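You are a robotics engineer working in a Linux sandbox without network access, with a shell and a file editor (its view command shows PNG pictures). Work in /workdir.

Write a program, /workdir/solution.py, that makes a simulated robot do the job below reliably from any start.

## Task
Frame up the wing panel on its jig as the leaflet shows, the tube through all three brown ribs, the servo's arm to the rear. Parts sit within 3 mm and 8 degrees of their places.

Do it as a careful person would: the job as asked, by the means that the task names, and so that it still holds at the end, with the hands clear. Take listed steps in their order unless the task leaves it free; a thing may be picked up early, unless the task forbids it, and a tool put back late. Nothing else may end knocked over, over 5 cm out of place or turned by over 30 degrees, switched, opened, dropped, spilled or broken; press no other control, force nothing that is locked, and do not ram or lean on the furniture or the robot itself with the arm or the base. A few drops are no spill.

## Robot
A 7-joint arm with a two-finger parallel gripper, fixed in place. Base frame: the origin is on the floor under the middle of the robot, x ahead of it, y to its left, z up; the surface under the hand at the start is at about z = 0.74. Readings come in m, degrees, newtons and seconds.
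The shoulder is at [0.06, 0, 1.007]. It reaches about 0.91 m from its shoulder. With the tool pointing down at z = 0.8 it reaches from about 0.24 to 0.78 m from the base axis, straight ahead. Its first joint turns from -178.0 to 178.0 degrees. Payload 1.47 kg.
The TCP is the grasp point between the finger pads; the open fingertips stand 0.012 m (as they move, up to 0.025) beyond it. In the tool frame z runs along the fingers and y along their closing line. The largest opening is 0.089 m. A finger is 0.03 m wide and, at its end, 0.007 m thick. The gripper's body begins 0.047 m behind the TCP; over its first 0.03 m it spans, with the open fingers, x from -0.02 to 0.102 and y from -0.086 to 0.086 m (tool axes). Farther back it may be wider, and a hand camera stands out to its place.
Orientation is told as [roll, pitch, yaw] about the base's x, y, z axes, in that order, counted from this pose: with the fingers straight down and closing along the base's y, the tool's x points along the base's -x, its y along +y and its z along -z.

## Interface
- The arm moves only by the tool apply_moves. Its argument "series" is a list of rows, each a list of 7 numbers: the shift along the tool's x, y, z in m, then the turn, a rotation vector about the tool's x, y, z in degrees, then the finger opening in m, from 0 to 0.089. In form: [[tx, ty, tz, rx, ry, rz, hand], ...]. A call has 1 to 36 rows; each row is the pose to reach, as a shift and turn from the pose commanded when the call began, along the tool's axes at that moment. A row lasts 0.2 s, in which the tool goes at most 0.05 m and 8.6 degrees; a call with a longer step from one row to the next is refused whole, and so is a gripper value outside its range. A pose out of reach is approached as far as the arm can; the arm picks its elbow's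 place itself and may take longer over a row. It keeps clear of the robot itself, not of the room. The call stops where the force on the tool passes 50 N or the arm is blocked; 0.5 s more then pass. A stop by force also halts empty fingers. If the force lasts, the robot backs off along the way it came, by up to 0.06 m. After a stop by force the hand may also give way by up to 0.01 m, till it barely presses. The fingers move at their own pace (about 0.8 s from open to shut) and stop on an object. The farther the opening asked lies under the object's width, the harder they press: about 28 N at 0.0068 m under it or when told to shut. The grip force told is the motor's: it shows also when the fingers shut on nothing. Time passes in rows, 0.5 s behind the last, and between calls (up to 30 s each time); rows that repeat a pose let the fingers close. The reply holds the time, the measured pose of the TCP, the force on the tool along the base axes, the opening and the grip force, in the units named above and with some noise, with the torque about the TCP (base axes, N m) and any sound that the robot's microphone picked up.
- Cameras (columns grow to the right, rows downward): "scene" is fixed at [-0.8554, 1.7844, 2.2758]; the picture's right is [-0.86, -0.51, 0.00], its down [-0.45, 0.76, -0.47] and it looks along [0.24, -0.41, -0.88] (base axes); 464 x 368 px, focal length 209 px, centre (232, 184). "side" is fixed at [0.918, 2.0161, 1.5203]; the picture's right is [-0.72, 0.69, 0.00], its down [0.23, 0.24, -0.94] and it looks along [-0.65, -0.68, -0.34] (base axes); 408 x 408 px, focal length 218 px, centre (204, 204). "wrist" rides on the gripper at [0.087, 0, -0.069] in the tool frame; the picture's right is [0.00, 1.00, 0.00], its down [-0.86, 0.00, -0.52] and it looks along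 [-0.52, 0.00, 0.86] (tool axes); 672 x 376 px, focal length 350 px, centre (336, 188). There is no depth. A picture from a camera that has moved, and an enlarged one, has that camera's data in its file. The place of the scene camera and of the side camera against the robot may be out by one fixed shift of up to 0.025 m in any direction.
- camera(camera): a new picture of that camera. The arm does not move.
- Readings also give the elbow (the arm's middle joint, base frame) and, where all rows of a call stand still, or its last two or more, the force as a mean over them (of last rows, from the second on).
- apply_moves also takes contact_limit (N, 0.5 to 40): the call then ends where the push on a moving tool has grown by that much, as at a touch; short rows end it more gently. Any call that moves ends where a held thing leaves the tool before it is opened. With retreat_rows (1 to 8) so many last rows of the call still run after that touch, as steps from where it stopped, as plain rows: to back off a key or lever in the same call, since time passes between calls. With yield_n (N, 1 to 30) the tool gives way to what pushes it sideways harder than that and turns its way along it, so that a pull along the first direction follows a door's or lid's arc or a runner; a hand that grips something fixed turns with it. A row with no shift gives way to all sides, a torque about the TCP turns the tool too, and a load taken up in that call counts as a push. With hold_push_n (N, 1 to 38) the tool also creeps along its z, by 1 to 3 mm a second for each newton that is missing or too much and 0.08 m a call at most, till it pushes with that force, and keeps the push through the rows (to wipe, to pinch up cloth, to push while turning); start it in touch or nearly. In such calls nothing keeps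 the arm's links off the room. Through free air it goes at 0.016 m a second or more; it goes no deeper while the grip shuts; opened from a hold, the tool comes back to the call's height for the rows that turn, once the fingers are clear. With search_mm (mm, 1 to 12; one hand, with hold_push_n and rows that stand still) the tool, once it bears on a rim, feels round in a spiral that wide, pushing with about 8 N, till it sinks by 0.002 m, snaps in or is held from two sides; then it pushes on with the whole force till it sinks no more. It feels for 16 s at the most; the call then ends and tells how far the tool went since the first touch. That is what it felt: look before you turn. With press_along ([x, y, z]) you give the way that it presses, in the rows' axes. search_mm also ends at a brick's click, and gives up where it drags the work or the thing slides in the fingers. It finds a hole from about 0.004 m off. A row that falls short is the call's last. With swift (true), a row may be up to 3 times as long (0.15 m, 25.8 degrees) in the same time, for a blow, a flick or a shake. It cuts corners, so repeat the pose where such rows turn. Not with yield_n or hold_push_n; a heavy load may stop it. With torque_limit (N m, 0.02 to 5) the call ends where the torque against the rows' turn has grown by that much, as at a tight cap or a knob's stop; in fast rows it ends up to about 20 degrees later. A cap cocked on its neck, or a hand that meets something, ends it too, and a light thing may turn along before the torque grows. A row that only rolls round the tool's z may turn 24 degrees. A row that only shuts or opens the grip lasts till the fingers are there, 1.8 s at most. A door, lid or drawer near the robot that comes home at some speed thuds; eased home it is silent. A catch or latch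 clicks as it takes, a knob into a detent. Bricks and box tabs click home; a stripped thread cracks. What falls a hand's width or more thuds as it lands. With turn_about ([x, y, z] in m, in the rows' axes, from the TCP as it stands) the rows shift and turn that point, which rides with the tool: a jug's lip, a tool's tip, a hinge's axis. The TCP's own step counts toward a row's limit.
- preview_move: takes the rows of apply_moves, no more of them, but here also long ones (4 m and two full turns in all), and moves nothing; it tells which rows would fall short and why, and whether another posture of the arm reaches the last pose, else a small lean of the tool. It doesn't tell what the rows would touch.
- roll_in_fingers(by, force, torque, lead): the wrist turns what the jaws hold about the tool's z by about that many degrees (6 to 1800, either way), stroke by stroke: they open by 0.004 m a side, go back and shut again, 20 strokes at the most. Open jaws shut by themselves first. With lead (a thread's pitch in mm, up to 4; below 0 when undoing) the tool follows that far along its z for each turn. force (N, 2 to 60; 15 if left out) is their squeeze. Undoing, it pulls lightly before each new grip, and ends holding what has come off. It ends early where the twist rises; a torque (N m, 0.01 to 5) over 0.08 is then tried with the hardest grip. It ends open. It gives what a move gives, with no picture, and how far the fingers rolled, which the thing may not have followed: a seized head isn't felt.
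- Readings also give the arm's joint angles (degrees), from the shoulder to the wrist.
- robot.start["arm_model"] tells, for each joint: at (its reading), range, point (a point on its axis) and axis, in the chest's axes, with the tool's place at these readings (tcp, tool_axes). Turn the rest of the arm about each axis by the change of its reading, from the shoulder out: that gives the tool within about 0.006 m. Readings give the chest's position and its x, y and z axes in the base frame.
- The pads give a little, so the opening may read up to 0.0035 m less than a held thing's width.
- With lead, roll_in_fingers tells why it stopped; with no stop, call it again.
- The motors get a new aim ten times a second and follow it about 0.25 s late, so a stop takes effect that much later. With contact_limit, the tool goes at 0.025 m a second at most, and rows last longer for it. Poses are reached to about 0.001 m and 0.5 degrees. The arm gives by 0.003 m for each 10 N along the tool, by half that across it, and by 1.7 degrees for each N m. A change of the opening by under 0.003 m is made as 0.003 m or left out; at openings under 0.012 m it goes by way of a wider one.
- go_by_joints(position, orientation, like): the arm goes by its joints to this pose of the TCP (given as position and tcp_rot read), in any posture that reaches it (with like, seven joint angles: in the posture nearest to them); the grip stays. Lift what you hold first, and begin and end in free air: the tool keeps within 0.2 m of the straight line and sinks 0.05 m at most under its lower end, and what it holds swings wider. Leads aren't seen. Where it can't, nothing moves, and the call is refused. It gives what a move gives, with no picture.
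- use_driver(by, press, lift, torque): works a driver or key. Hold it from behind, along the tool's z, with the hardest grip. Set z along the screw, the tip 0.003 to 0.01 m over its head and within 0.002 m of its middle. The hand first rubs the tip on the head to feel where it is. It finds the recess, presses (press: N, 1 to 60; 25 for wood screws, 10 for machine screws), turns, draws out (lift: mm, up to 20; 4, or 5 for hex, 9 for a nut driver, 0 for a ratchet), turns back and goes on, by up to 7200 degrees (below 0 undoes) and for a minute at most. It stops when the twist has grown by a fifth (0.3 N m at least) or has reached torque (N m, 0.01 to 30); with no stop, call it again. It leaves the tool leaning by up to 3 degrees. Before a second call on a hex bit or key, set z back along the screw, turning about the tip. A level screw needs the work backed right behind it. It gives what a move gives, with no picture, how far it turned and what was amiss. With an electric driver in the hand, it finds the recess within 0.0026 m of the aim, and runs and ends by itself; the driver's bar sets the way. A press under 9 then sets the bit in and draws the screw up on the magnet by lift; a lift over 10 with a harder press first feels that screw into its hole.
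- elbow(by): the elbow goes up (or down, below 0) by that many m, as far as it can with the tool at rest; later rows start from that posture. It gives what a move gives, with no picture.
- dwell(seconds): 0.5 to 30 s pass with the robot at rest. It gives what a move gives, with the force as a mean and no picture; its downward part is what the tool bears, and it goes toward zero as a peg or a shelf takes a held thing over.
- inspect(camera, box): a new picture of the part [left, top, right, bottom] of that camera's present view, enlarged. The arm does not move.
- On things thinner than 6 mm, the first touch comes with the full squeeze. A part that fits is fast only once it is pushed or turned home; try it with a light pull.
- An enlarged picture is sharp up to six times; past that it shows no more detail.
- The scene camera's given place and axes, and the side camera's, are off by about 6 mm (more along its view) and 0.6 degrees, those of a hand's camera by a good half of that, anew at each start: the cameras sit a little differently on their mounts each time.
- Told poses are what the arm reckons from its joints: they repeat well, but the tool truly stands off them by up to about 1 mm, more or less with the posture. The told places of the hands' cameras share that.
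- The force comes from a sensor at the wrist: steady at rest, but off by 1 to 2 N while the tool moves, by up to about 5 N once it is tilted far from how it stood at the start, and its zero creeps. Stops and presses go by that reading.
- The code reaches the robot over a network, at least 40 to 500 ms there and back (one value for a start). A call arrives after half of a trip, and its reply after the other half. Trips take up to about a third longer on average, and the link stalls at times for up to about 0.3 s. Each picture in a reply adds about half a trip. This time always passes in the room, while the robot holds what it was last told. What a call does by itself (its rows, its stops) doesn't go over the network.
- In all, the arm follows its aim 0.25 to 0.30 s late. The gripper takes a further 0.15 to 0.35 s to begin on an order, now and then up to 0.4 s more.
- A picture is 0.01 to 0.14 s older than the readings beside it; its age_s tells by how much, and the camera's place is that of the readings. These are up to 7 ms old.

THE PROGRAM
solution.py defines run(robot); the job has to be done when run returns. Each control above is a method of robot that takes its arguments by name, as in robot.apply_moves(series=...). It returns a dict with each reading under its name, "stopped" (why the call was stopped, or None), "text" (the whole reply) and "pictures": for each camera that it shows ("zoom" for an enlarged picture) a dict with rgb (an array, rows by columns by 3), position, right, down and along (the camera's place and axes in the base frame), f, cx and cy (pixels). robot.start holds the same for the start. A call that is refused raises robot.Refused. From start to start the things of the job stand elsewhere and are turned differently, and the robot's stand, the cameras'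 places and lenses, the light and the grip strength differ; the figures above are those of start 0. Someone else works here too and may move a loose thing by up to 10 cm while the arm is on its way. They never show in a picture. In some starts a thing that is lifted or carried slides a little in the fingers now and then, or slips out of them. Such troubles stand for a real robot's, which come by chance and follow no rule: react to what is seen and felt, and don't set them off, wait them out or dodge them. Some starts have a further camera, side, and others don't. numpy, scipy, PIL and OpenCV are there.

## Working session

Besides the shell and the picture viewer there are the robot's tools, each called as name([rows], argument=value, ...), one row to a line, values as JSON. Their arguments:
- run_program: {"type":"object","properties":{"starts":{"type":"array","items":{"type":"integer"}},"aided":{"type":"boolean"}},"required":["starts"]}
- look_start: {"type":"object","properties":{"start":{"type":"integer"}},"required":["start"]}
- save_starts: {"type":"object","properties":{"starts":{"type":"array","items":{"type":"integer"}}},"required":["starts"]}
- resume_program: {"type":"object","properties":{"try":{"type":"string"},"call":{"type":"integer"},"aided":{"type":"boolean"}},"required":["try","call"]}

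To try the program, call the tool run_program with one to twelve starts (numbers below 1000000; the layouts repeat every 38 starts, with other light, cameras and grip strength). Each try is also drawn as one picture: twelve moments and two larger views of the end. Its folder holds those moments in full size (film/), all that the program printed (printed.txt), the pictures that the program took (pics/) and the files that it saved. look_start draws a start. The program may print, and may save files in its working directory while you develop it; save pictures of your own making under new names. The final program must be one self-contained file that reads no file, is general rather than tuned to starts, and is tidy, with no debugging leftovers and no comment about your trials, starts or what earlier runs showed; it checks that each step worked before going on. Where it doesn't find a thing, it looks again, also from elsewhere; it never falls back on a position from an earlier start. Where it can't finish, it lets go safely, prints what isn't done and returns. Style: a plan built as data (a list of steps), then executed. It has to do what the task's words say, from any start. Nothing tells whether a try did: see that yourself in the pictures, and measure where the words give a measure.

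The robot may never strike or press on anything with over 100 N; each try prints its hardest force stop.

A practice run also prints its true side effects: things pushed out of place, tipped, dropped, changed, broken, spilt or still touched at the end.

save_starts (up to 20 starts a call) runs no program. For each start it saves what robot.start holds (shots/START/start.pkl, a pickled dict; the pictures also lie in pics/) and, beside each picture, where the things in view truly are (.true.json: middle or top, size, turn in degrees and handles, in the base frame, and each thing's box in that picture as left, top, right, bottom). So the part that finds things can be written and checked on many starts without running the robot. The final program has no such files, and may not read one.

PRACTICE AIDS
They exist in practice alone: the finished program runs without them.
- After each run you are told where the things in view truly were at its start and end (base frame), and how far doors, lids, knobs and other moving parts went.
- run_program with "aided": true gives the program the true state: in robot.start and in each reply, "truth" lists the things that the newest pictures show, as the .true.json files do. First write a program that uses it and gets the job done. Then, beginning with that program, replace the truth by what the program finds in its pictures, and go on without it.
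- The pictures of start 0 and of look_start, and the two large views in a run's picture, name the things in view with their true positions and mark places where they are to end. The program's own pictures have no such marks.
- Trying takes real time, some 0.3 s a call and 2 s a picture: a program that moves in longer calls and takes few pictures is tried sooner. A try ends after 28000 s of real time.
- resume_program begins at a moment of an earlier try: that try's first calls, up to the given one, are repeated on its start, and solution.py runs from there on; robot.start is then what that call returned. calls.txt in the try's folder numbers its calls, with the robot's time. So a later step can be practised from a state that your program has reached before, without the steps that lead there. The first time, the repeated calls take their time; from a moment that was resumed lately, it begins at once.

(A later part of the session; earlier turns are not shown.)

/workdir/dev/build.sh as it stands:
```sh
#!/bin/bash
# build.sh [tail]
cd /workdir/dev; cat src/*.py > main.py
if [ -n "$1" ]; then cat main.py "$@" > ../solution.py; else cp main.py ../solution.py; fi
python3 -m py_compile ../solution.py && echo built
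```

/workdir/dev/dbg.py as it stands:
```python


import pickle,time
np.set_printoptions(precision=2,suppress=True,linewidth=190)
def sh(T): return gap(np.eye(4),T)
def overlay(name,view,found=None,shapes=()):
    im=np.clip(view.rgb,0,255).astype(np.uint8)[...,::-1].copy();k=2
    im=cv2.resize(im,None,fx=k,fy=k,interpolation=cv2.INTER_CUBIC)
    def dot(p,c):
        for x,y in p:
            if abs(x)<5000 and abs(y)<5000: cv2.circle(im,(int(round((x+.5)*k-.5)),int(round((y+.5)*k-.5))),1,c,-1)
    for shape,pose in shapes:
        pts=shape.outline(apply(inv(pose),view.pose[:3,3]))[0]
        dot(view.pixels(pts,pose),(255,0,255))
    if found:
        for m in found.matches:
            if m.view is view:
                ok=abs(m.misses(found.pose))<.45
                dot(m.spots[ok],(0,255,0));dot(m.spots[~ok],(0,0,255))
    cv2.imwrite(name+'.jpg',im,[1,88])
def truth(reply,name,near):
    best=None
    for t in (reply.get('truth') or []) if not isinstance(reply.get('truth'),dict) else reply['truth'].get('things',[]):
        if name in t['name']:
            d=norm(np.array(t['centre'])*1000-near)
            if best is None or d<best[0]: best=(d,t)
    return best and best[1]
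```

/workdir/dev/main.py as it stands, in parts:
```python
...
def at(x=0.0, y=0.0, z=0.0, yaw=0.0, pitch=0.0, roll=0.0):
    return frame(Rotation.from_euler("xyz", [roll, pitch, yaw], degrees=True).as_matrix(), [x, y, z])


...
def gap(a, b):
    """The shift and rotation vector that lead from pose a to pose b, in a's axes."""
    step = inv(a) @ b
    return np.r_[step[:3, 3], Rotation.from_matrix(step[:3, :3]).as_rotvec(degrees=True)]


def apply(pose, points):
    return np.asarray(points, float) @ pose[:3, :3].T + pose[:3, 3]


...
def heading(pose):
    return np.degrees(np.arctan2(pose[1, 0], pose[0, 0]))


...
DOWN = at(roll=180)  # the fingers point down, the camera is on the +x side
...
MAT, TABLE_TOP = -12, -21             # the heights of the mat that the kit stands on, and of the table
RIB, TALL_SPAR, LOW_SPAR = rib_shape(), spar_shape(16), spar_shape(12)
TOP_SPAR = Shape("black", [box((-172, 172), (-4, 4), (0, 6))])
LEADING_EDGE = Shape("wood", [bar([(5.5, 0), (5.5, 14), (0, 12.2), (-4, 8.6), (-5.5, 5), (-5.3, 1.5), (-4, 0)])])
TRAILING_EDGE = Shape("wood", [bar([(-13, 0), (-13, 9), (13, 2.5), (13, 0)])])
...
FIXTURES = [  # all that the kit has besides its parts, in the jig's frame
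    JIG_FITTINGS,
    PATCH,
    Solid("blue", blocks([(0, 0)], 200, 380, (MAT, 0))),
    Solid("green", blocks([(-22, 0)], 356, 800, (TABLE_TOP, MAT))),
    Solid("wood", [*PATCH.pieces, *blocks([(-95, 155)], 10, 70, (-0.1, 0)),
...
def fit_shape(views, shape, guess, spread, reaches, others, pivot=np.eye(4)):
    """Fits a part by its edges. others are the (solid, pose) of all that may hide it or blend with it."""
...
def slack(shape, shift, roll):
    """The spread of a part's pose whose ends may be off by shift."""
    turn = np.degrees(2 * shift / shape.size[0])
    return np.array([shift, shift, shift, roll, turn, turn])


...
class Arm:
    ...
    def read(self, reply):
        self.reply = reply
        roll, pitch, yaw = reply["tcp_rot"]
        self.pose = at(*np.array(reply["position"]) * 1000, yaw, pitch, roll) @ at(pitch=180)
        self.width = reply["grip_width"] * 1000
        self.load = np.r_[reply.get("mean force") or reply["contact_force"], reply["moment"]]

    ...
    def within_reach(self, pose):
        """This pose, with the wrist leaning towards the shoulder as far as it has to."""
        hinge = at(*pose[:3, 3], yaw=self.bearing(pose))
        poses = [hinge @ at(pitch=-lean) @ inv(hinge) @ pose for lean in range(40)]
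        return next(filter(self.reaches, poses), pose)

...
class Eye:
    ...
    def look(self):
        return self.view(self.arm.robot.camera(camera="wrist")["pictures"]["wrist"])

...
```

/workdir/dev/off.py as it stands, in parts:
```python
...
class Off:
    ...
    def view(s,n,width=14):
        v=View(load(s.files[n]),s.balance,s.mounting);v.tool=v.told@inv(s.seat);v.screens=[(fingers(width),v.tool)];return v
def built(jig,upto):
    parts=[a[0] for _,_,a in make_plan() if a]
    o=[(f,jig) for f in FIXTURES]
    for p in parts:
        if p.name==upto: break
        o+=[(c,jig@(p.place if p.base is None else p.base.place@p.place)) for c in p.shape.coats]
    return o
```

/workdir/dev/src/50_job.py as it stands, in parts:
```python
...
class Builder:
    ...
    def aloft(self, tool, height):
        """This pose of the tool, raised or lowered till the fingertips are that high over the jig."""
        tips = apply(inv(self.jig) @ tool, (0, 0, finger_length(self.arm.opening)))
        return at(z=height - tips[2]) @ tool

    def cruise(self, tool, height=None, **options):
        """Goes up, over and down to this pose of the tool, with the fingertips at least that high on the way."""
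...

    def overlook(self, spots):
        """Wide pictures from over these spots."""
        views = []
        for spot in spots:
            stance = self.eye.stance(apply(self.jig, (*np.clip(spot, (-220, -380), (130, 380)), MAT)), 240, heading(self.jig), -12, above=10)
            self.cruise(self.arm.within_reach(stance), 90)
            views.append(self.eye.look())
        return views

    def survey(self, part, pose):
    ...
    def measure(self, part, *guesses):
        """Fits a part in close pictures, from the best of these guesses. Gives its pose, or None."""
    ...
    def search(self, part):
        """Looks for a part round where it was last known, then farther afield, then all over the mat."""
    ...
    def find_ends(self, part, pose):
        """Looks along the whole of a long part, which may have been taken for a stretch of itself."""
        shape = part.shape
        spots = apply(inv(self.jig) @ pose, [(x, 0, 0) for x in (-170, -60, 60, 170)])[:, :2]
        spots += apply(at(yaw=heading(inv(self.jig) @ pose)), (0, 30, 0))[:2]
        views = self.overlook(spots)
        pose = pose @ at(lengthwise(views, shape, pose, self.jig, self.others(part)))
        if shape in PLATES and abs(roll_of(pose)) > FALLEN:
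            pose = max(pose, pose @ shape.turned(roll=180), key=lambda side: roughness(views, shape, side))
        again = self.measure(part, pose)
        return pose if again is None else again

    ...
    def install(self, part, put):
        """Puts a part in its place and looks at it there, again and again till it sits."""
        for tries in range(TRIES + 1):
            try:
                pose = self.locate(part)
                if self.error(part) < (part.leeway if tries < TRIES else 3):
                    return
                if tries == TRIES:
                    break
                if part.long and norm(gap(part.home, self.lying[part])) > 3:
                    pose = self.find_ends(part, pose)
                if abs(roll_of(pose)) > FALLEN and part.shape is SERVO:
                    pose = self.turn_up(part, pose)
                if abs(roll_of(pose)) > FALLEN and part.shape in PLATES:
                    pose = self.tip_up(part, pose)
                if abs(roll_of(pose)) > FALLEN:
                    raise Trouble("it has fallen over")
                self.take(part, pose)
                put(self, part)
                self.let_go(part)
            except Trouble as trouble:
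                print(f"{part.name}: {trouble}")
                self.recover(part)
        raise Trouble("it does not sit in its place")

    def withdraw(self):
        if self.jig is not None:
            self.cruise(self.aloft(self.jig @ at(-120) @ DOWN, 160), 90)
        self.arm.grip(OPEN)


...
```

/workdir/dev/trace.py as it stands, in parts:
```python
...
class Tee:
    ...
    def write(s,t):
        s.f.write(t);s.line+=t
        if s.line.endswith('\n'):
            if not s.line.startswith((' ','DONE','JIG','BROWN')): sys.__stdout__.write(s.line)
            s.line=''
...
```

View /workdir/runs/029_start301/film.png

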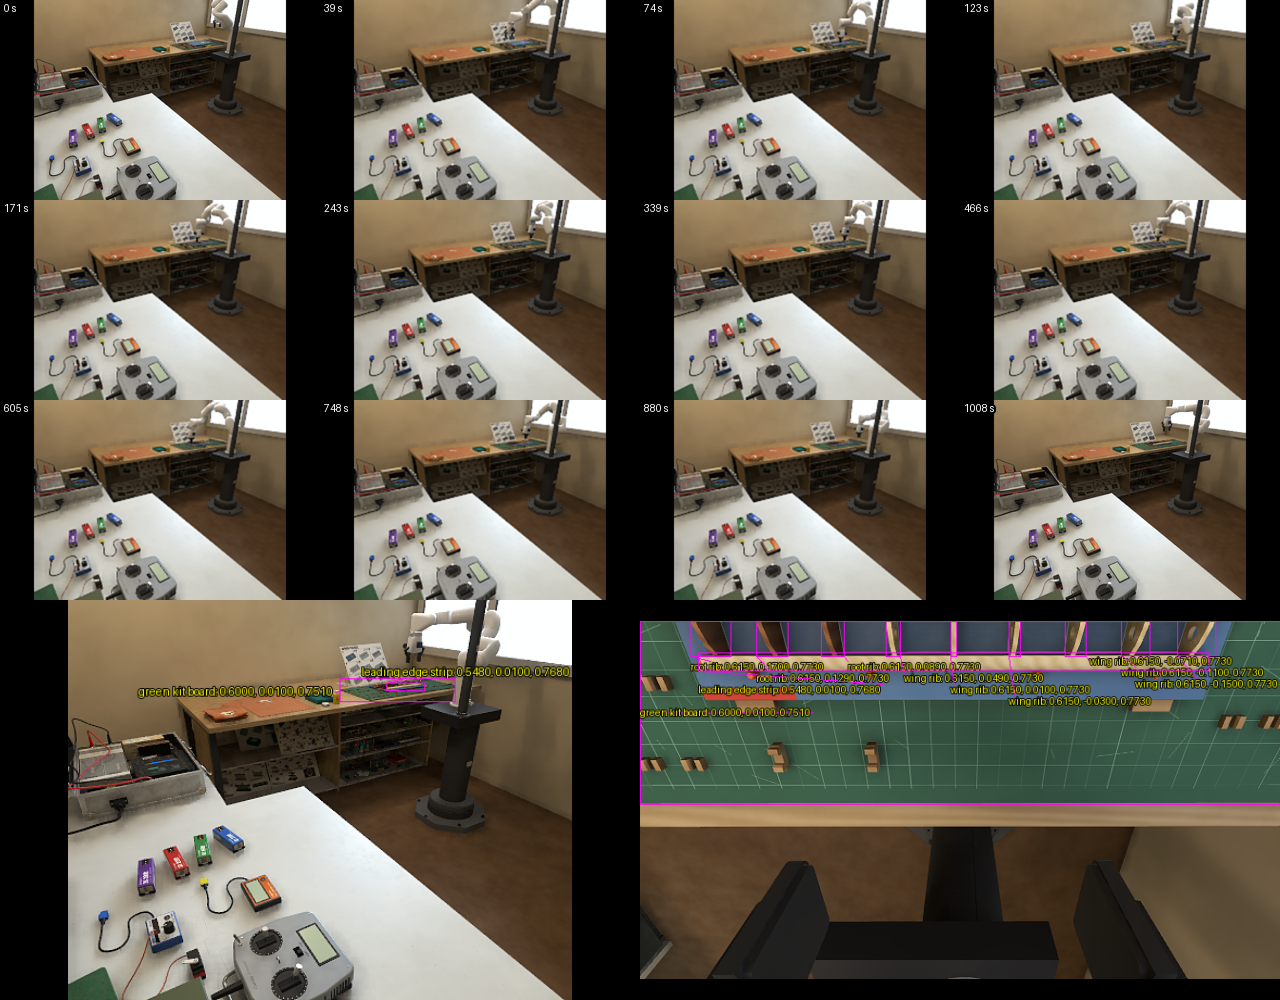

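```bash
cd /workdir/dev; python3 - <<'E'
def sub(f,a,b,n=1):
    s=open(f).read();assert s.count(a)==n,(f,a,s.count(a));open(f,'w').write(s.replace(a,b))
J='src/50_job.py'
sub(J,'''    def overlook(self, spots):
        """Wide pictures from over these spots."""
        views = []
        for spot in spots:
            stance = self.eye.stance(apply(self.jig, (*np.clip(spot, (-220, -380), (130, 380)), MAT)), 240, heading(self.jig), -12, above=10)
            self.cruise(self.arm.within_reach(stance), 90)
            views.append(self.eye.look())
        return views
''','''    def hover(self, spot):
        """Goes to where the camera has a wide view round this spot of the mat."""
        target = apply(self.jig, (*np.clip(spot, (-220, -380), (130, 380)), MAT))
        self.cruise(self.arm.within_reach(self.eye.stance(target, 240, heading(self.jig), -12, above=10)), 90)

    def overlook(self, spots):
        """Wide pictures from over these spots."""
        views = []
        for spot in spots:
            self.hover(spot)
            views.append(self.eye.look())
        return views
''')
sub(J,"            self.cruise(self.aloft(self.jig @ at(-120) @ DOWN, 160), 90)\n","            self.hover((-10, 15))\n")
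sub(J,"again = self.measure(part, pose)","again = self.measure(part, *[pose @ at(shift) for shift in (0, 6, -6, 12, -12, 18, -18)])")
sub(J,"if part.long and norm(gap(part.home, self.lying[part])) > 3:","if part.long and (tries or norm(gap(part.home, self.lying[part])) > 3):")
E
./build.sh; cat > h2.py <<'E'
exec(open('/workdir/dev/off.py').read())
import time
def T(v): return at(v[0],v[1],v[2],v[5],v[4],v[3])
for run,ns,p,sh_ in (('029_start10',range(34,38),[4.72,9.33,8.89,102.36,-1.34,-79.22],TALL_SPAR),('029_start10',range(45,49),[-20.85,-226.79,-11.33,0,0,0],TALL_SPAR),('029_start10',range(13,17),[-20,-226,-12,0,0,0],TALL_SPAR)):
    o=Off(run);vs=[o.view(n,14) for n in ns];P=o.jig@T(p)
    oth=[(f,o.jig) for f in FIXTURES]+[(LOW_SPAR,o.jig@at(-20,-260,MAT))]
    t=time.time()
    for s in (0,6,-6,12,-12,18,-18):
        f=fit_shape(vs,sh_,P@at(s),slack(sh_,2.5,4),(4,2,1,.7),oth,at(*sh_.middle))
        print(run,ns[0],s,'%.2f %d worth %.0f'%(f.share,f.count,f.worth),gap(P,f.pose))
    print(time.time()-t)
for run,shape,name,p in (('029_start303',TOP_SPAR,'top spar',[-36,0,19,0,0,-90]),('029_start303',LEADING_EDGE,'leading edge',[-71.9,0,0,0,0,-90]),('029_start303',TRAILING_EDGE,'trailing edge',[71.3,0,0,0,0,-90])):
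    L=open(f'/workdir/runs/{run}/log.txt').read().split('\n');i=[k for k,l in enumerate(L) if l.startswith('DONE '+name)][0]
    n=int(re.search(r' n(\d+)',L[i-2])[1]);o=Off(run);vs=[o.view(k,14) for k in range(n-3,n+1)];P=o.jig@T(p);oth=built(o.jig,name)
    for s in (0,6,-6,12,-12,18,-18):
        f=fit_shape(vs,shape,P@at(s),slack(shape,2.5,.01),(4,2,1,.7),oth,at(*shape.middle))
        print(name,s,'%.2f %d worth %.0f'%(f.share,f.count,f.worth),gap(P,f.pose))
E
python3 h2.py
```

```text
built
029_start10 34 0 0.73 262 worth 141 [-0.44 -0.32  0.07 -0.23  0.26  0.32]
029_start10 34 6 0.70 250 worth 124 [ 5.66 -0.2  -0.01 -0.24  0.14  0.09]
029_start10 34 -6 0.71 251 worth 126 [-5.26 -0.23  0.01 -0.29  0.14  0.12]
029_start10 34 12 0.71 234 worth 118 [17.11 -0.17 -0.03 -0.07  0.13  0.11]
029_start10 34 -12 0.67 255 worth 114 [-11.9   -0.23   0.03  -0.18   0.13   0.1 ]
029_start10 34 18 0.70 228 worth 113 [20.39 -0.19 -0.03 -0.04  0.14  0.13]
029_start10 34 -18 0.65 253 worth 108 [-17.46  -0.23   0.03  -0.2    0.13   0.1 ]
0.46349644660949707
029_start10 45 0 0.87 430 worth 327 [ 0.45  0.43 -0.05 -0.17 -0.23 -0.06]
029_start10 45 6 0.89 426 worth 340 [ 5.64  0.43 -0.02 -0.16 -0.21 -0.07]
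029_start10 45 -6 0.84 432 worth 303 [-5.97  0.45 -0.1  -0.13 -0.24 -0.06]
029_start10 45 12 0.94 427 worth 381 [14.1   0.43 -0.01 -0.15 -0.17 -0.07]
029_start10 45 -12 0.81 433 worth 284 [-11.97   0.44  -0.11  -0.16  -0.24  -0.06]
029_start10 45 18 0.94 425 worth 377 [14.11  0.43 -0.   -0.15 -0.15 -0.07]
029_start10 45 -18 0.77 428 worth 256 [-17.97   0.46  -0.15  -0.11  -0.26  -0.06]
0.4951920509338379
029_start10 13 0 0.97 459 worth 432 [ 0.48  0.22  0.1   0.05 -0.16  0.06]
029_start10 13 6 0.97 458 worth 429 [ 0.49  0.22  0.1   0.05 -0.16  0.06]
029_start10 13 -6 0.97 459 worth 432 [ 0.47  0.22  0.1   0.05 -0.16  0.06]
029_start10 13 12 0.95 415 worth 378 [14.44  0.24  0.17  0.06 -0.14  0.04]
029_start10 13 -12 0.90 463 worth 373 [-11.98   0.21   0.08   0.07  -0.17   0.06]
029_start10 13 18 0.95 415 worth 378 [14.46  0.24  0.17  0.07 -0.13  0.04]
029_start10 13 -18 0.87 469 worth 356 [-17.98   0.21   0.07   0.07  -0.17   0.06]
0.49181604385375977
top spar 0 0.68 150 worth 70 [ 2.61 -1.03  0.84 -0.   -0.    0.04]
top spar 6 0.68 150 worth 70 [ 2.64 -1.04  0.86 -0.   -0.01  0.03]
top spar -6 0.63 146 worth 57 [-6.   -1.05  0.87 -0.   -0.01  0.03]
top spar 12 0.65 132 worth 56 [11.54 -1.02  0.84 -0.   -0.04 -0.  ]
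top spar -12 0.62 149 worth 58 [-8.57 -1.06  0.86 -0.   -0.02  0.03]
top spar 18 0.65 134 worth 57 [14.08 -1.04  0.87 -0.    0.02  0.03]
top spar -18 0.60 147 worth 53 [-11.54  -1.05   0.86  -0.    -0.01   0.03]
leading edge 0 0.89 187 worth 147 [ 0.16  0.18  0.82 -0.   -0.22  0.08]
leading edge 6 0.87 181 worth 136 [ 1.83  0.19  0.84 -0.   -0.23  0.08]
leading edge -6 0.87 184 worth 140 [ 0.14  0.17  0.8  -0.   -0.22  0.08]
leading edge 12 0.82 168 worth 112 [10.72  0.19  0.85 -0.   -0.21  0.09]
leading edge -12 0.72 176 worth 92 [-11.98   0.17   0.78  -0.    -0.22   0.08]
leading edge 18 0.83 167 worth 116 [16.29  0.17  0.81 -0.   -0.2   0.08]
leading edge -18 0.68 172 worth 80 [-17.97   0.16   0.74  -0.    -0.21   0.08]
trailing edge 0 0.82 183 worth 124 [ 0.51 -0.45  1.76 -0.   -0.01 -0.03]
trailing edge 6 0.74 166 worth 92 [ 4.41 -0.43  1.7  -0.   -0.   -0.03]
trailing edge -6 0.83 186 worth 129 [ 0.42 -0.43  1.7  -0.   -0.   -0.02]
trailing edge 12 0.74 154 worth 84 [12.99 -0.46  1.76 -0.   -0.03 -0.05]
trailing edge -12 0.68 169 worth 78 [-11.99  -0.45   1.76  -0.    -0.02  -0.03]
trailing edge 18 0.72 149 worth 77 [16.37 -0.44  1.71 -0.    0.01 -0.03]
trailing edge -18 0.67 174 worth 77 [-18.    -0.42   1.69  -0.     0.    -0.02]
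```

```bash
cd /workdir/dev; ls ../runs/029_start10/pics | grep png | head -24 | tr '\n' ' '; sed -i 's/range(34,38)/range(33,37)/; s/range(45,49)/range(44,48)/; s/range(13,17)/range(12,16)/' h2.py; python3 h2.py | head -24
```

```text
000_scene.png 000_side.png 000_wrist.png 003_wrist.png 007_wrist.png 010_wrist.png 014_wrist.png 018_wrist.png 021_wrist.png 025_wrist.png 028_wrist.png 032_wrist.png 035_wrist.png 038_wrist.png 040_wrist.png 043_wrist.png 045_wrist.png 047_wrist.png 050_wrist.png 054_wrist.png 071_wrist.png 074_wrist.png 076_wrist.png 078_wrist.png 029_start10 33 0 0.83 470 worth 324 [-0.07  0.77 -0.52  0.23  0.34  0.6 ]
029_start10 33 6 0.87 495 worth 376 [ 6.55  0.98 -0.62  0.45  0.49  0.83]
029_start10 33 -6 0.82 462 worth 312 [-6.08  0.81 -0.54  0.37  0.39  0.68]
029_start10 33 12 0.86 479 worth 354 [16.54  0.89 -0.59  0.25  0.52  0.89]
029_start10 33 -12 0.79 450 worth 283 [-11.18   0.83  -0.53   0.54   0.4    0.68]
029_start10 33 18 0.85 480 worth 348 [20.37  1.54 -0.93  0.78  0.5   0.85]
029_start10 33 -18 0.77 438 worth 260 [-16.57   0.47  -0.34   0.25   0.37   0.63]
0.49282360076904297
029_start10 44 0 0.81 226 worth 148 [ 1.24  0.49 -0.23  0.36 -0.32 -0.04]
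029_start10 44 6 0.82 224 worth 151 [ 3.54  0.5  -0.16  0.34 -0.33 -0.03]
029_start10 44 -6 0.75 231 worth 132 [-5.96  0.48 -0.35  0.36 -0.27 -0.05]
029_start10 44 12 0.93 227 worth 196 [14.04  0.38 -0.56  0.44 -0.18 -0.07]
029_start10 44 -12 0.70 230 worth 114 [-11.95   0.54  -0.15   0.32  -0.38  -0.02]
029_start10 44 18 0.93 227 worth 196 [14.05  0.39 -0.53  0.43 -0.19 -0.06]
029_start10 44 -18 0.66 228 worth 100 [-17.95   0.52  -0.29   0.34  -0.35  -0.03]
0.3792455196380615
029_start10 12 0 0.96 271 worth 250 [ 0.5   0.41  0.52  0.28 -0.34  0.12]
029_start10 12 6 0.96 271 worth 250 [ 0.51  0.42  0.53  0.28 -0.34  0.12]
029_start10 12 -6 0.96 272 worth 251 [ 0.49  0.42  0.53  0.28 -0.35  0.12]
029_start10 12 12 0.92 224 worth 190 [14.36  0.18 -0.27  0.49 -0.02  0.01]
029_start10 12 -12 0.84 272 worth 193 [-11.96   0.35   0.28   0.34  -0.27   0.09]
029_start10 12 18 0.92 223 worth 188 [14.38  0.19 -0.23  0.48 -0.03  0.01]
029_start10 12 -18 0.80 276 worth 178 [-17.96   0.36   0.37   0.28  -0.31   0.11]
0.38152217864990234
```

```bash
cd /workdir/dev; ./build.sh dbg.py trace.py; python3 -c "print([(s,s%38) for s in range(305,342)])"
```

```text
built
[(305, 1), (306, 2), (307, 3), (308, 4), (309, 5), (310, 6), (311, 7), (312, 8), (313, 9), (314, 10), (315, 11), (316, 12), (317, 13), (318, 14), (319, 15), (320, 16), (321, 17), (322, 18), (323, 19), (324, 20), (325, 21), (326, 22), (327, 23), (328, 24), (329, 25), (330, 26), (331, 27), (332, 28), (333, 29), (334, 30), (335, 31), (336, 32), (337, 33), (338, 34), (339, 35), (340, 36), (341, 37)]
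```

run_program(starts=[305,306,307,308,309,310,311,312,313,314,315,316])

```text
start 305: the program ran to its end; ended at 1087 s after 820 calls; force stops 0; side effects: none; picture: runs/030_start305/film.png
truly, at the start (base frame, m): tall slotted spar middle [0.6, -0.366, 0.757], turned 0.0 degrees; low slotted spar middle [0.6, -0.4, 0.755], turned 0.0 degrees; root rib middle [0.511, 0.198, 0.761], turned -90.0 degrees; root rib middle [0.676, 0.161, 0.761], turned -90.0 degrees; root rib middle [0.511, 0.087, 0.761], turned -90.0 degrees; wing rib middle [0.511, 0.235, 0.761], turned -90.0 degrees; wing rib middle [0.511, 0.161, 0.761], turned -90.0 degrees; wing rib middle [0.511, 0.124, 0.761], turned -90.0 degrees; wing rib middle [0.676, 0.235, 0.761], turned -90.0 degrees; wing rib middle [0.676, 0.198, 0.761], turned -90.0 degrees; wing rib middle [0.676, 0.124, 0.761], turned -90.0 degrees; carbon joiner tube middle [0.47, -0.03, 0.761], turned -90.0 degrees; servo mount middle [0.465, -0.179, 0.759], turned 0.0 degrees; wing servo middle [0.42, -0.191, 0.764], turned 170.0 degrees; carbon top spar middle [0.6, -0.434, 0.762], turned 0.0 degrees; leading edge strip middle [0.6, -0.468, 0.766], turned 0.0 degrees
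truly, at the end (base frame, m): tall slotted spar middle [0.585, -0.141, 0.769], turned -90.0 degrees; low slotted spar middle [0.655, -0.14, 0.767], turned -90.0 degrees; root rib middle [0.616, 0.019, 0.773], turned -90.0 degrees; root rib middle [0.616, -0.021, 0.773], turned -90.0 degrees; root rib middle [0.616, -0.061, 0.773], turned -90.0 degrees; wing rib middle [0.616, -0.101, 0.773], turned -90.0 degrees; wing rib middle [0.617, -0.221, 0.773], turned -90.0 degrees; wing rib middle [0.617, -0.261, 0.773], turned -90.0 degrees; wing rib middle [0.617, -0.141, 0.773], turned -90.0 degrees; wing rib middle [0.617, -0.181, 0.773], turned -90.0 degrees; wing rib middle [0.617, -0.301, 0.773], turned -90.0 degrees; carbon joiner tube middle [0.607, -0.001, 0.772], turned -90.0 degrees; servo mount middle [0.62, -0.2, 0.771], turned -89.0 degrees; wing servo middle [0.623, -0.2, 0.779], turned -89.0 degrees; carbon top spar middle [0.584, -0.14, 0.783], turned -90.0 degrees; leading edge strip middle [0.549, -0.14, 0.768], turned -90.0 degrees
truly, parts that move: teal mailer front wall turns from 90 (shut) to 0 (open) degrees: 0 at the start, 0 to 0 on the way, 0 at the end
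The wing panel is framed up.

start 306: the program ran to its end; ended at 1340 s after 922 calls; force stops 0; side effects: none; picture: runs/030_start306/film.png
truly, at the start (base frame, m): tall slotted spar middle [0.65, -0.316, 0.757], turned 0.0 degrees; low slotted spar middle [0.65, -0.35, 0.755], turned 0.0 degrees; root rib middle [0.561, 0.248, 0.761], turned -90.0 degrees; root rib middle [0.726, 0.211, 0.761], turned -90.0 degrees; root rib middle [0.561, 0.137, 0.761], turned -90.0 degrees; wing rib middle [0.561, 0.285, 0.761], turned -90.0 degrees; wing rib middle [0.561, 0.211, 0.761], turned -90.0 degrees; wing rib middle [0.561, 0.174, 0.761], turned -90.0 degrees; wing rib middle [0.726, 0.285, 0.761], turned -90.0 degrees; wing rib middle [0.726, 0.248, 0.761], turned -90.0 degrees; wing rib middle [0.726, 0.174, 0.761], turned -90.0 degrees; carbon joiner tube middle [0.52, 0.02, 0.761], turned -90.0 degrees; servo mount middle [0.476, -0.151, 0.759], turned -78.0 degrees; leading edge strip middle [0.65, -0.418, 0.766], turned 0.0 degrees; trailing edge strip middle [0.65, -0.464, 0.763], turned 0.0 degrees; sunscreen middle [0.515, 0.535, 0.781], turned -100.0 degrees
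truly, at the end (base frame, m): tall slotted spar middle [0.633, -0.09, 0.769], turned -90.0 degrees; low slotted spar middle [0.703, -0.09, 0.767], turned -90.0 degrees; root rib middle [0.665, 0.07, 0.773], turned -90.0 degrees; root rib middle [0.665, 0.03, 0.773], turned -90.0 degrees; root rib middle [0.665, -0.01, 0.773], turned -90.0 degrees; wing rib middle [0.665, -0.05, 0.773], turned -90.0 degrees; wing rib middle [0.665, -0.17, 0.773], turned -90.0 degrees; wing rib middle [0.665, -0.21, 0.773], turned -90.0 degrees; wing rib middle [0.665, -0.09, 0.773], turned -90.0 degrees; wing rib middle [0.665, -0.13, 0.773], turned -90.0 degrees; wing rib middle [0.665, -0.25, 0.773], turned -90.0 degrees; carbon joiner tube middle [0.655, 0.051, 0.772], turned -91.0 degrees; servo mount middle [0.667, -0.151, 0.771], turned -90.0 degrees; wing servo middle [0.669, -0.152, 0.779], turned -90.0 degrees; carbon top spar middle [0.633, -0.091, 0.783], turned -90.0 degrees; leading edge strip middle [0.598, -0.09, 0.768], turned -90.0 degrees
tall spar: it is not between the fingers
tube: it is not between the fingers
The wing panel is framed up.

start 307: the program ran to its end; ended at 1235 s after 832 calls; force stops 0; side effects: none; picture: runs/030_start307/film.png
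truly, at the start (base frame, m): tall slotted spar middle [0.65, -0.266, 0.757], turned 0.0 degrees; low slotted spar middle [0.65, -0.3, 0.755], turned 0.0 degrees; root rib middle [0.561, 0.298, 0.761], turned -90.0 degrees; root rib middle [0.726, 0.261, 0.761], turned -90.0 degrees; root rib middle [0.561, 0.187, 0.761], turned -90.0 degrees; wing rib middle [0.561, 0.335, 0.761], turned -90.0 degrees; wing rib middle [0.561, 0.261, 0.761], turned -90.0 degrees; wing rib middle [0.561, 0.224, 0.761], turned -90.0 degrees; wing rib middle [0.726, 0.335, 0.761], turned -90.0 degrees; wing rib middle [0.726, 0.298, 0.761], turned -90.0 degrees; wing rib middle [0.726, 0.224, 0.761], turned -90.0 degrees; carbon joiner tube middle [0.52, 0.07, 0.761], turned -90.0 degrees; servo mount middle [0.473, -0.114, 0.759], turned -92.0 degrees; wing servo middle [0.498, -0.223, 0.764], turned -103.0 degrees; carbon top spar middle [0.65, -0.334, 0.762], turned 0.0 degrees; leading edge strip middle [0.65, -0.368, 0.766], turned 0.0 degrees
truly, at the end (base frame, m): tall slotted spar middle [0.633, -0.04, 0.769], turned -90.0 degrees; low slotted spar middle [0.703, -0.04, 0.767], turned -90.0 degrees; root rib middle [0.665, 0.12, 0.773], turned -90.0 degrees; root rib middle [0.665, 0.08, 0.773], turned -90.0 degrees; root rib middle [0.665, 0.04, 0.773], turned -90.0 degrees; wing rib middle [0.665, 0.0, 0.773], turned -90.0 degrees; wing rib middle [0.665, -0.121, 0.773], turned -90.0 degrees; wing rib middle [0.665, -0.16, 0.773], turned -90.0 degrees; wing rib middle [0.665, -0.04, 0.773], turned -90.0 degrees; wing rib middle [0.665, -0.08, 0.773], turned -90.0 degrees; wing rib middle [0.665, -0.2, 0.773], turned -90.0 degrees; carbon joiner tube middle [0.656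, 0.101, 0.772], turned -90.0 degrees; servo mount middle [0.67, -0.101, 0.771], turned -90.0 degrees; wing servo middle [0.673, -0.101, 0.779], turned -89.0 degrees; carbon top spar middle [0.633, -0.038, 0.783], turned -90.0 degrees; leading edge strip middle [0.598, -0.04, 0.768], turned -90.0 degrees
top spar: the fingers met something on the way down
top spar: the fingers met something on the way down
The wing panel is framed up.

start 308: the program ran to its end; ended at 1384 s after 834 calls; force stops 0; side effects: none; picture: runs/030_start308/film.png
truly, at the start (base frame, m): tall slotted spar middle [0.6, -0.316, 0.757], turned 0.0 degrees; low slotted spar middle [0.6, -0.35, 0.755], turned 0.0 degrees; root rib middle [0.511, 0.248, 0.761], turned -90.0 degrees; root rib middle [0.676, 0.211, 0.761], turned -90.0 degrees; root rib middle [0.511, 0.137, 0.761], turned -90.0 degrees; wing rib middle [0.511, 0.285, 0.761], turned -90.0 degrees; wing rib middle [0.511, 0.211, 0.761], turned -90.0 degrees; wing rib middle [0.511, 0.174, 0.761], turned -90.0 degrees; wing rib middle [0.676, 0.285, 0.761], turned -90.0 degrees; wing rib middle [0.676, 0.248, 0.761], turned -90.0 degrees; wing rib middle [0.676, 0.174, 0.761], turned -90.0 degrees; carbon joiner tube middle [0.47, 0.02, 0.761], turned -90.0 degrees; servo mount middle [0.454, -0.162, 0.759], turned -138.0 degrees; leading edge strip middle [0.6, -0.418, 0.766], turned 0.0 degrees; trailing edge strip middle [0.6, -0.464, 0.763], turned 0.0 degrees; green kit board middle [0.6, -0.09, 0.751], turned -90.0 degrees
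truly, at the end (base frame, m): tall slotted spar middle [0.583, -0.089, 0.769], turned -90.0 degrees; low slotted spar middle [0.653, -0.089, 0.767], turned -90.0 degrees; root rib middle [0.615, 0.071, 0.773], turned -90.0 degrees; root rib middle [0.615, 0.031, 0.773], turned -90.0 degrees; root rib middle [0.615, -0.009, 0.773], turned -90.0 degrees; wing rib middle [0.615, -0.049, 0.773], turned -90.0 degrees; wing rib middle [0.615, -0.169, 0.773], turned -90.0 degrees; wing rib middle [0.615, -0.209, 0.773], turned -90.0 degrees; wing rib middle [0.615, -0.089, 0.773], turned -90.0 degrees; wing rib middle [0.615, -0.129, 0.773], turned -90.0 degrees; wing rib middle [0.615, -0.249, 0.773], turned -90.0 degrees; carbon joiner tube middle [0.604, 0.051, 0.772], turned -90.0 degrees; servo mount middle [0.616, -0.15, 0.771], turned -90.0 degrees; wing servo middle [0.618, -0.15, 0.779], turned -90.0 degrees; carbon top spar middle [0.583, -0.089, 0.783], turned -90.0 degrees; leading edge strip middle [0.547, -0.089, 0.768], turned -90.0 degrees
pale rib at -40 mm: it is not between the fingers
The wing panel is framed up.

start 309: the program ran to its end; ended at 1162 s after 806 calls; force stops 0; side effects: none; picture: runs/030_start309/film.png
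truly, at the start (base frame, m): tall slotted spar middle [0.6, -0.316, 0.757], turned 0.0 degrees; low slotted spar middle [0.6, -0.35, 0.755], turned 0.0 degrees; root rib middle [0.511, 0.248, 0.761], turned -90.0 degrees; root rib middle [0.676, 0.211, 0.761], turned -90.0 degrees; root rib middle [0.511, 0.137, 0.761], turned -90.0 degrees; wing rib middle [0.511, 0.285, 0.761], turned -90.0 degrees; wing rib middle [0.511, 0.211, 0.761], turned -90.0 degrees; wing rib middle [0.511, 0.174, 0.761], turned -90.0 degrees; wing rib middle [0.676, 0.285, 0.761], turned -90.0 degrees; wing rib middle [0.676, 0.248, 0.761], turned -90.0 degrees; wing rib middle [0.676, 0.174, 0.761], turned -90.0 degrees; carbon joiner tube middle [0.47, 0.02, 0.761], turned -90.0 degrees; servo mount middle [0.422, -0.116, 0.759], turned -63.0 degrees; wing servo middle [0.425, 0.088, 0.764], turned 120.0 degrees; carbon top spar middle [0.6, -0.384, 0.762], turned 0.0 degrees; leading edge strip middle [0.6, -0.418, 0.766], turned 0.0 degrees
truly, at the end (base frame, m): tall slotted spar middle [0.583, -0.09, 0.769], turned -90.0 degrees; low slotted spar middle [0.653, -0.089, 0.767], turned -90.0 degrees; root rib middle [0.614, 0.07, 0.773], turned -90.0 degrees; root rib middle [0.614, 0.03, 0.773], turned -90.0 degrees; root rib middle [0.615, -0.01, 0.773], turned -90.0 degrees; wing rib middle [0.615, -0.05, 0.773], turned -89.0 degrees; wing rib middle [0.615, -0.17, 0.773], turned -90.0 degrees; wing rib middle [0.615, -0.21, 0.773], turned -89.0 degrees; wing rib middle [0.615, -0.09, 0.773], turned -90.0 degrees; wing rib middle [0.615, -0.13, 0.773], turned -90.0 degrees; wing rib middle [0.615, -0.25, 0.773], turned -89.0 degrees; carbon joiner tube middle [0.604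, 0.05, 0.772], turned -90.0 degrees; servo mount middle [0.616, -0.151, 0.771], turned -89.0 degrees; wing servo middle [0.618, -0.151, 0.779], turned -90.0 degrees; carbon top spar middle [0.582, -0.091, 0.783], turned -90.0 degrees; leading edge strip middle [0.547, -0.09, 0.768], turned -90.0 degrees
The wing panel is framed up.

start 310: the program ran to its end; ended at 1231 s after 854 calls; force stops 0; side effects: none; picture: runs/030_start310/film.png
truly, at the start (base frame, m): tall slotted spar middle [0.55, -0.366, 0.757], turned 0.0 degrees; root rib middle [0.461, 0.198, 0.761], turned -90.0 degrees; root rib middle [0.626, 0.161, 0.761], turned -90.0 degrees; root rib middle [0.461, 0.087, 0.761], turned -90.0 degrees; wing rib middle [0.461, 0.235, 0.761], turned -90.0 degrees; wing rib middle [0.461, 0.161, 0.761], turned -90.0 degrees; wing rib middle [0.461, 0.124, 0.761], turned -90.0 degrees; wing rib middle [0.626, 0.235, 0.761], turned -90.0 degrees; wing rib middle [0.626, 0.198, 0.761], turned -90.0 degrees; wing rib middle [0.626, 0.124, 0.761], turned -90.0 degrees; carbon joiner tube middle [0.42, -0.03, 0.761], turned -90.0 degrees; carbon top spar middle [0.55, -0.434, 0.762], turned 0.0 degrees; leading edge strip middle [0.55, -0.468, 0.766], turned 0.0 degrees; trailing edge strip middle [0.55, -0.514, 0.763], turned 0.0 degrees; sunscreen middle [0.415, 0.485, 0.781], turned -100.0 degrees
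truly, at the end (base frame, m): tall slotted spar middle [0.534, -0.139, 0.769], turned -90.0 degrees; low slotted spar middle [0.604, -0.139, 0.767], turned -90.0 degrees; root rib middle [0.565, 0.02, 0.773], turned -90.0 degrees; root rib middle [0.565, -0.019, 0.773], turned -90.0 degrees; root rib middle [0.565, -0.059, 0.773], turned -90.0 degrees; wing rib middle [0.565, -0.099, 0.773], turned -90.0 degrees; wing rib middle [0.565, -0.219, 0.773], turned -90.0 degrees; wing rib middle [0.565, -0.26, 0.773], turned -90.0 degrees; wing rib middle [0.565, -0.139, 0.773], turned -90.0 degrees; wing rib middle [0.565, -0.179, 0.773], turned -90.0 degrees; wing rib middle [0.565, -0.299, 0.773], turned -90.0 degrees; carbon joiner tube middle [0.556, 0.001, 0.772], turned -90.0 degrees; servo mount middle [0.57, -0.198, 0.771], turned -90.0 degrees; wing servo middle [0.573, -0.198, 0.779], turned -90.0 degrees; carbon top spar middle [0.533, -0.14, 0.783], turned -90.0 degrees; leading edge strip middle [0.498, -0.139, 0.768], turned -90.0 degrees
servo mount: it is not between the fingers
servo mount: it is not between the fingers
The wing panel is framed up.

start 311: the program ran to its end; ended at 1363 s after 959 calls; force stops 0; side effects: none; picture: runs/030_start311/film.png
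truly, at the start (base frame, m): tall slotted spar middle [0.65, -0.266, 0.757], turned 0.0 degrees; low slotted spar middle [0.65, -0.3, 0.755], turned 0.0 degrees; root rib middle [0.561, 0.298, 0.761], turned -90.0 degrees; root rib middle [0.726, 0.261, 0.761], turned -90.0 degrees; root rib middle [0.561, 0.187, 0.761], turned -90.0 degrees; wing rib middle [0.561, 0.335, 0.761], turned -90.0 degrees; wing rib middle [0.561, 0.261, 0.761], turned -90.0 degrees; wing rib middle [0.561, 0.224, 0.761], turned -90.0 degrees; wing rib middle [0.726, 0.335, 0.761], turned -90.0 degrees; wing rib middle [0.726, 0.298, 0.761], turned -90.0 degrees; wing rib middle [0.726, 0.224, 0.761], turned -90.0 degrees; carbon joiner tube middle [0.52, 0.07, 0.761], turned -90.0 degrees; servo mount middle [0.512, -0.1, 0.759], turned -15.0 degrees; wing servo middle [0.529, -0.215, 0.764], turned -153.0 degrees; carbon top spar middle [0.65, -0.334, 0.762], turned 0.0 degrees; leading edge strip middle [0.65, -0.368, 0.766], turned 0.0 degrees
truly, at the end (base frame, m): tall slotted spar middle [0.633, -0.04, 0.769], turned -90.0 degrees; low slotted spar middle [0.703, -0.04, 0.767], turned -90.0 degrees; root rib middle [0.665, 0.12, 0.773], turned -89.0 degrees; root rib middle [0.665, 0.08, 0.773], turned -89.0 degrees; root rib middle [0.665, 0.04, 0.773], turned -89.0 degrees; wing rib middle [0.665, 0.0, 0.773], turned -90.0 degrees; wing rib middle [0.665, -0.12, 0.773], turned -89.0 degrees; wing rib middle [0.665, -0.16, 0.773], turned -90.0 degrees; wing rib middle [0.665, -0.04, 0.773], turned -90.0 degrees; wing rib middle [0.665, -0.08, 0.773], turned -90.0 degrees; wing rib middle [0.665, -0.2, 0.773], turned -90.0 degrees; carbon joiner tube middle [0.654,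 0.099, 0.772], turned -90.0 degrees; servo mount middle [0.667, -0.101, 0.771], turned -90.0 degrees; wing servo middle [0.669, -0.1, 0.779], turned -90.0 degrees; carbon top spar middle [0.632, -0.043, 0.783], turned -90.0 degrees; leading edge strip middle [0.597, -0.04, 0.768], turned -90.0 degrees
top spar: it is not where it was
top spar: it is not where it was
top spar: it is not where it was
top spar: it is not where it was
top spar: it is not where it was
The wing panel is framed up.

start 312: the program ran to its end; ended at 1561 s after 885 calls; force stops 0; side effects: none; picture: runs/030_start312/film.png
truly, at the start (base frame, m): tall slotted spar middle [0.6, -0.316, 0.757], turned 0.0 degrees; low slotted spar middle [0.6, -0.35, 0.755], turned 0.0 degrees; root rib middle [0.511, 0.248, 0.761], turned -90.0 degrees; root rib middle [0.676, 0.211, 0.761], turned -90.0 degrees; root rib middle [0.511, 0.137, 0.761], turned -90.0 degrees; wing rib middle [0.511, 0.285, 0.761], turned -90.0 degrees; wing rib middle [0.511, 0.211, 0.761], turned -90.0 degrees; wing rib middle [0.511, 0.174, 0.761], turned -90.0 degrees; wing rib middle [0.676, 0.285, 0.761], turned -90.0 degrees; wing rib middle [0.676, 0.248, 0.761], turned -90.0 degrees; wing rib middle [0.676, 0.174, 0.761], turned -90.0 degrees; carbon joiner tube middle [0.47, 0.02, 0.761], turned -90.0 degrees; servo mount middle [0.456, -0.159, 0.759], turned -139.0 degrees; wing servo middle [0.461, -0.247, 0.764], turned 46.0 degrees; carbon top spar middle [0.6, -0.384, 0.762], turned 0.0 degrees; leading edge strip middle [0.6, -0.418, 0.766], turned 0.0 degrees
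truly, at the end (base frame, m): tall slotted spar middle [0.583, -0.09, 0.769], turned -90.0 degrees; low slotted spar middle [0.653, -0.089, 0.767], turned -90.0 degrees; root rib middle [0.615, 0.07, 0.773], turned -90.0 degrees; root rib middle [0.615, 0.031, 0.773], turned -90.0 degrees; root rib middle [0.615, -0.01, 0.773], turned -90.0 degrees; wing rib middle [0.615, -0.05, 0.773], turned -90.0 degrees; wing rib middle [0.615, -0.17, 0.773], turned -90.0 degrees; wing rib middle [0.615, -0.21, 0.773], turned -90.0 degrees; wing rib middle [0.615, -0.09, 0.773], turned -90.0 degrees; wing rib middle [0.615, -0.13, 0.773], turned -90.0 degrees; wing rib middle [0.615, -0.249, 0.773], turned -90.0 degrees; carbon joiner tube middle [0.605, 0.05, 0.772], turned -90.0 degrees; servo mount middle [0.616, -0.151, 0.771], turned -90.0 degrees; wing servo middle [0.619, -0.151, 0.779], turned -90.0 degrees; carbon top spar middle [0.583, -0.09, 0.783], turned -90.0 degrees; leading edge strip middle [0.548, -0.09, 0.768], turned -90.0 degrees
tall spar: it is not between the fingers
trailing edge: it is not between the fingers
The wing panel is framed up.

start 313: the program ran to its end; ended at 1214 s after 825 calls; force stops 0; side effects: none; picture: runs/030_start313/film.png
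truly, at the start (base frame, m): tall slotted spar middle [0.55, -0.216, 0.757], turned 0.0 degrees; low slotted spar middle [0.55, -0.25, 0.755], turned 0.0 degrees; root rib middle [0.461, 0.348, 0.761], turned -90.0 degrees; root rib middle [0.626, 0.311, 0.761], turned -90.0 degrees; root rib middle [0.461, 0.237, 0.761], turned -90.0 degrees; wing rib middle [0.461, 0.385, 0.761], turned -90.0 degrees; wing rib middle [0.461, 0.311, 0.761], turned -90.0 degrees; wing rib middle [0.461, 0.274, 0.761], turned -90.0 degrees; wing rib middle [0.626, 0.385, 0.761], turned -90.0 degrees; wing rib middle [0.626, 0.348, 0.761], turned -90.0 degrees; wing rib middle [0.626, 0.274, 0.761], turned -90.0 degrees; carbon joiner tube middle [0.42, 0.12, 0.761], turned -90.0 degrees; servo mount middle [0.382, 0.037, 0.759], turned 2.0 degrees; wing servo middle [0.336, 0.101, 0.746], turned 166.0 degrees; carbon top spar middle [0.55, -0.284, 0.762], turned 0.0 degrees; leading edge strip middle [0.55, -0.318, 0.766], turned 0.0 degrees
truly, at the end (base frame, m): tall slotted spar middle [0.534, 0.01, 0.769], turned -90.0 degrees; low slotted spar middle [0.604, 0.01, 0.767], turned -90.0 degrees; root rib middle [0.566, 0.17, 0.773], turned -90.0 degrees; root rib middle [0.566, 0.13, 0.773], turned -90.0 degrees; root rib middle [0.566, 0.09, 0.773], turned -90.0 degrees; wing rib middle [0.566, 0.05, 0.773], turned -90.0 degrees; wing rib middle [0.565, -0.07, 0.773], turned -90.0 degrees; wing rib middle [0.565, -0.11, 0.773], turned -90.0 degrees; wing rib middle [0.566, 0.01, 0.773], turned -90.0 degrees; wing rib middle [0.565, -0.03, 0.773], turned -90.0 degrees; wing rib middle [0.565, -0.15, 0.773], turned -90.0 degrees; carbon joiner tube middle [0.556, 0.15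, 0.772], turned -90.0 degrees; servo mount middle [0.569, -0.049, 0.771], turned -90.0 degrees; wing servo middle [0.571, -0.049, 0.779], turned -90.0 degrees; carbon top spar middle [0.533, 0.012, 0.783], turned -90.0 degrees; leading edge strip middle [0.498, 0.01, 0.768], turned -90.0 degrees
The wing panel is framed up.

start 314: the program ran to its end; ended at 1094 s after 728 calls; force stops 0; side effects: none; picture: runs/030_start314/film.png
truly, at the start (base frame, m): tall slotted spar middle [0.55, -0.166, 0.757], turned 0.0 degrees; low slotted spar middle [0.55, -0.2, 0.755], turned 0.0 degrees; root rib middle [0.626, 0.361, 0.761], turned -90.0 degrees; root rib middle [0.461, 0.287, 0.761], turned -90.0 degrees; wing rib middle [0.461, 0.324, 0.761], turned -90.0 degrees; wing rib middle [0.626, 0.435, 0.761], turned -90.0 degrees; wing rib middle [0.626, 0.398, 0.761], turned -90.0 degrees; wing rib middle [0.626, 0.324, 0.761], turned -90.0 degrees; carbon joiner tube middle [0.42, 0.17, 0.761], turned -90.0 degrees; servo mount middle [0.415, 0.021, 0.759], turned 0.0 degrees; wing servo middle [0.418, -0.07, 0.764], turned -90.0 degrees; carbon top spar middle [0.55, -0.234, 0.762], turned 0.0 degrees; leading edge strip middle [0.55, -0.268, 0.766], turned 0.0 degrees; trailing edge strip middle [0.55, -0.314, 0.763], turned 0.0 degrees; green kit board middle [0.55, 0.06, 0.751], turned -90.0 degrees; wing jig middle [0.57, 0.06, 0.759], turned -90.0 degrees
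truly, at the end (base frame, m): tall slotted spar middle [0.535, 0.059, 0.769], turned -90.0 degrees; low slotted spar middle [0.605, 0.059, 0.767], turned -90.0 degrees; root rib middle [0.567, 0.219, 0.773], turned -90.0 degrees; root rib middle [0.567, 0.179, 0.773], turned -90.0 degrees; root rib middle [0.567, 0.139, 0.773], turned -90.0 degrees; wing rib middle [0.567, 0.099, 0.773], turned -90.0 degrees; wing rib middle [0.566, -0.021, 0.773], turned -90.0 degrees; wing rib middle [0.566, -0.061, 0.773], turned -90.0 degrees; wing rib middle [0.567, 0.059, 0.773], turned -90.0 degrees; wing rib middle [0.567, 0.019, 0.773], turned -90.0 degrees; wing rib middle [0.566, -0.101, 0.773], turned -90.0 degrees; carbon joiner tube middle [0.557, 0.198, 0.772], turned -91.0 degrees; servo mount middle [0.57, 0.0, 0.771], turned -91.0 degrees; wing servo middle [0.572, 0.0, 0.779], turned -91.0 degrees; carbon top spar middle [0.535, 0.061, 0.783], turned -90.0 degrees; leading edge strip middle [0.499, 0.059, 0.768], turned -90.0 degrees
The wing panel is framed up.

start 315: the program ran to its end; ended at 1053 s after 756 calls; force stops 0; side effects: none; picture: runs/030_start315/film.png
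truly, at the start (base frame, m): tall slotted spar middle [0.55, -0.366, 0.757], turned 0.0 degrees; low slotted spar middle [0.55, -0.4, 0.755], turned 0.0 degrees; root rib middle [0.626, 0.161, 0.761], turned -90.0 degrees; wing rib middle [0.626, 0.235, 0.761], turned -90.0 degrees; wing rib middle [0.626, 0.124, 0.761], turned -90.0 degrees; carbon joiner tube middle [0.42, -0.03, 0.761], turned -90.0 degrees; servo mount middle [0.389, -0.288, 0.759], turned 126.0 degrees; wing servo middle [0.376, -0.095, 0.764], turned 113.0 degrees; carbon top spar middle [0.55, -0.434, 0.762], turned 0.0 degrees; leading edge strip middle [0.55, -0.468, 0.766], turned 0.0 degrees; trailing edge strip middle [0.55, -0.514, 0.763], turned 0.0 degrees
truly, at the end (base frame, m): tall slotted spar middle [0.534, -0.14, 0.769], turned -90.0 degrees; low slotted spar middle [0.604, -0.14, 0.767], turned -90.0 degrees; root rib middle [0.565, 0.02, 0.773], turned -90.0 degrees; root rib middle [0.565, -0.02, 0.773], turned -90.0 degrees; root rib middle [0.565, -0.06, 0.773], turned -90.0 degrees; wing rib middle [0.565, -0.1, 0.773], turned -90.0 degrees; wing rib middle [0.566, -0.22, 0.773], turned -90.0 degrees; wing rib middle [0.566, -0.26, 0.773], turned -90.0 degrees; wing rib middle [0.566, -0.14, 0.773], turned -89.0 degrees; wing rib middle [0.566, -0.18, 0.773], turned -90.0 degrees; wing rib middle [0.566, -0.3, 0.773], turned -90.0 degrees; carbon joiner tube middle [0.555, 0.0, 0.772], turned -90.0 degrees; servo mount middle [0.569, -0.201, 0.771], turned -90.0 degrees; wing servo middle [0.571, -0.201, 0.779], turned -90.0 degrees; carbon top spar middle [0.534, -0.141, 0.783], turned -90.0 degrees; leading edge strip middle [0.498, -0.14, 0.768], turned -90.0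 degrees
The wing panel is framed up.

start 316: the program ran to its end; ended at 1280 s after 758 calls; force stops 0; side effects: none; picture: runs/030_start316/film.png
truly, at the start (base frame, m): tall slotted spar middle [0.6, -0.216, 0.757], turned 0.0 degrees; low slotted spar middle [0.6, -0.25, 0.755], turned 0.0 degrees; root rib middle [0.676, 0.311, 0.761], turned -90.0 degrees; root rib middle [0.511, 0.237, 0.761], turned -90.0 degrees; wing rib middle [0.511, 0.385, 0.761], turned -90.0 degrees; wing rib middle [0.511, 0.311, 0.761], turned -90.0 degrees; wing rib middle [0.511, 0.274, 0.761], turned -90.0 degrees; wing rib middle [0.676, 0.385, 0.761], turned -90.0 degrees; wing rib middle [0.676, 0.348, 0.761], turned -90.0 degrees; wing rib middle [0.676, 0.274, 0.761], turned -90.0 degrees; carbon joiner tube middle [0.47, 0.12, 0.761], turned -90.0 degrees; servo mount middle [0.454, -0.042, 0.759], turned -5.0 degrees; wing servo middle [0.442, -0.147, 0.764], turned -50.0 degrees; carbon top spar middle [0.6, -0.284, 0.762], turned 0.0 degrees; leading edge strip middle [0.6, -0.318, 0.766], turned 0.0 degrees; trailing edge strip middle [0.6, -0.364, 0.763], turned 0.0 degrees
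truly, at the end (base frame, m): tall slotted spar middle [0.584, 0.009, 0.769], turned -90.0 degrees; low slotted spar middle [0.654, 0.009, 0.767], turned -90.0 degrees; root rib middle [0.616, 0.169, 0.773], turned -90.0 degrees; root rib middle [0.616, 0.129, 0.773], turned -90.0 degrees; root rib middle [0.616, 0.089, 0.773], turned -90.0 degrees; wing rib middle [0.616, 0.049, 0.773], turned -90.0 degrees; wing rib middle [0.616, -0.071, 0.773], turned -90.0 degrees; wing rib middle [0.616, -0.111, 0.773], turned -90.0 degrees; wing rib middle [0.616, 0.009, 0.773], turned -90.0 degrees; wing rib middle [0.616, -0.031, 0.773], turned -90.0 degrees; wing rib middle [0.616, -0.151, 0.773], turned -90.0 degrees; carbon joiner tube middle [0.606, 0.149, 0.772], turned -91.0 degrees; servo mount middle [0.62, -0.052, 0.771], turned -90.0 degrees; wing servo middle [0.622, -0.052, 0.779], turned -90.0 degrees; carbon top spar middle [0.584, 0.009, 0.783], turned -90.0 degrees; leading edge strip middle [0.549, 0.009, 0.768], turned -90.0 degrees
The wing panel is framed up.
```

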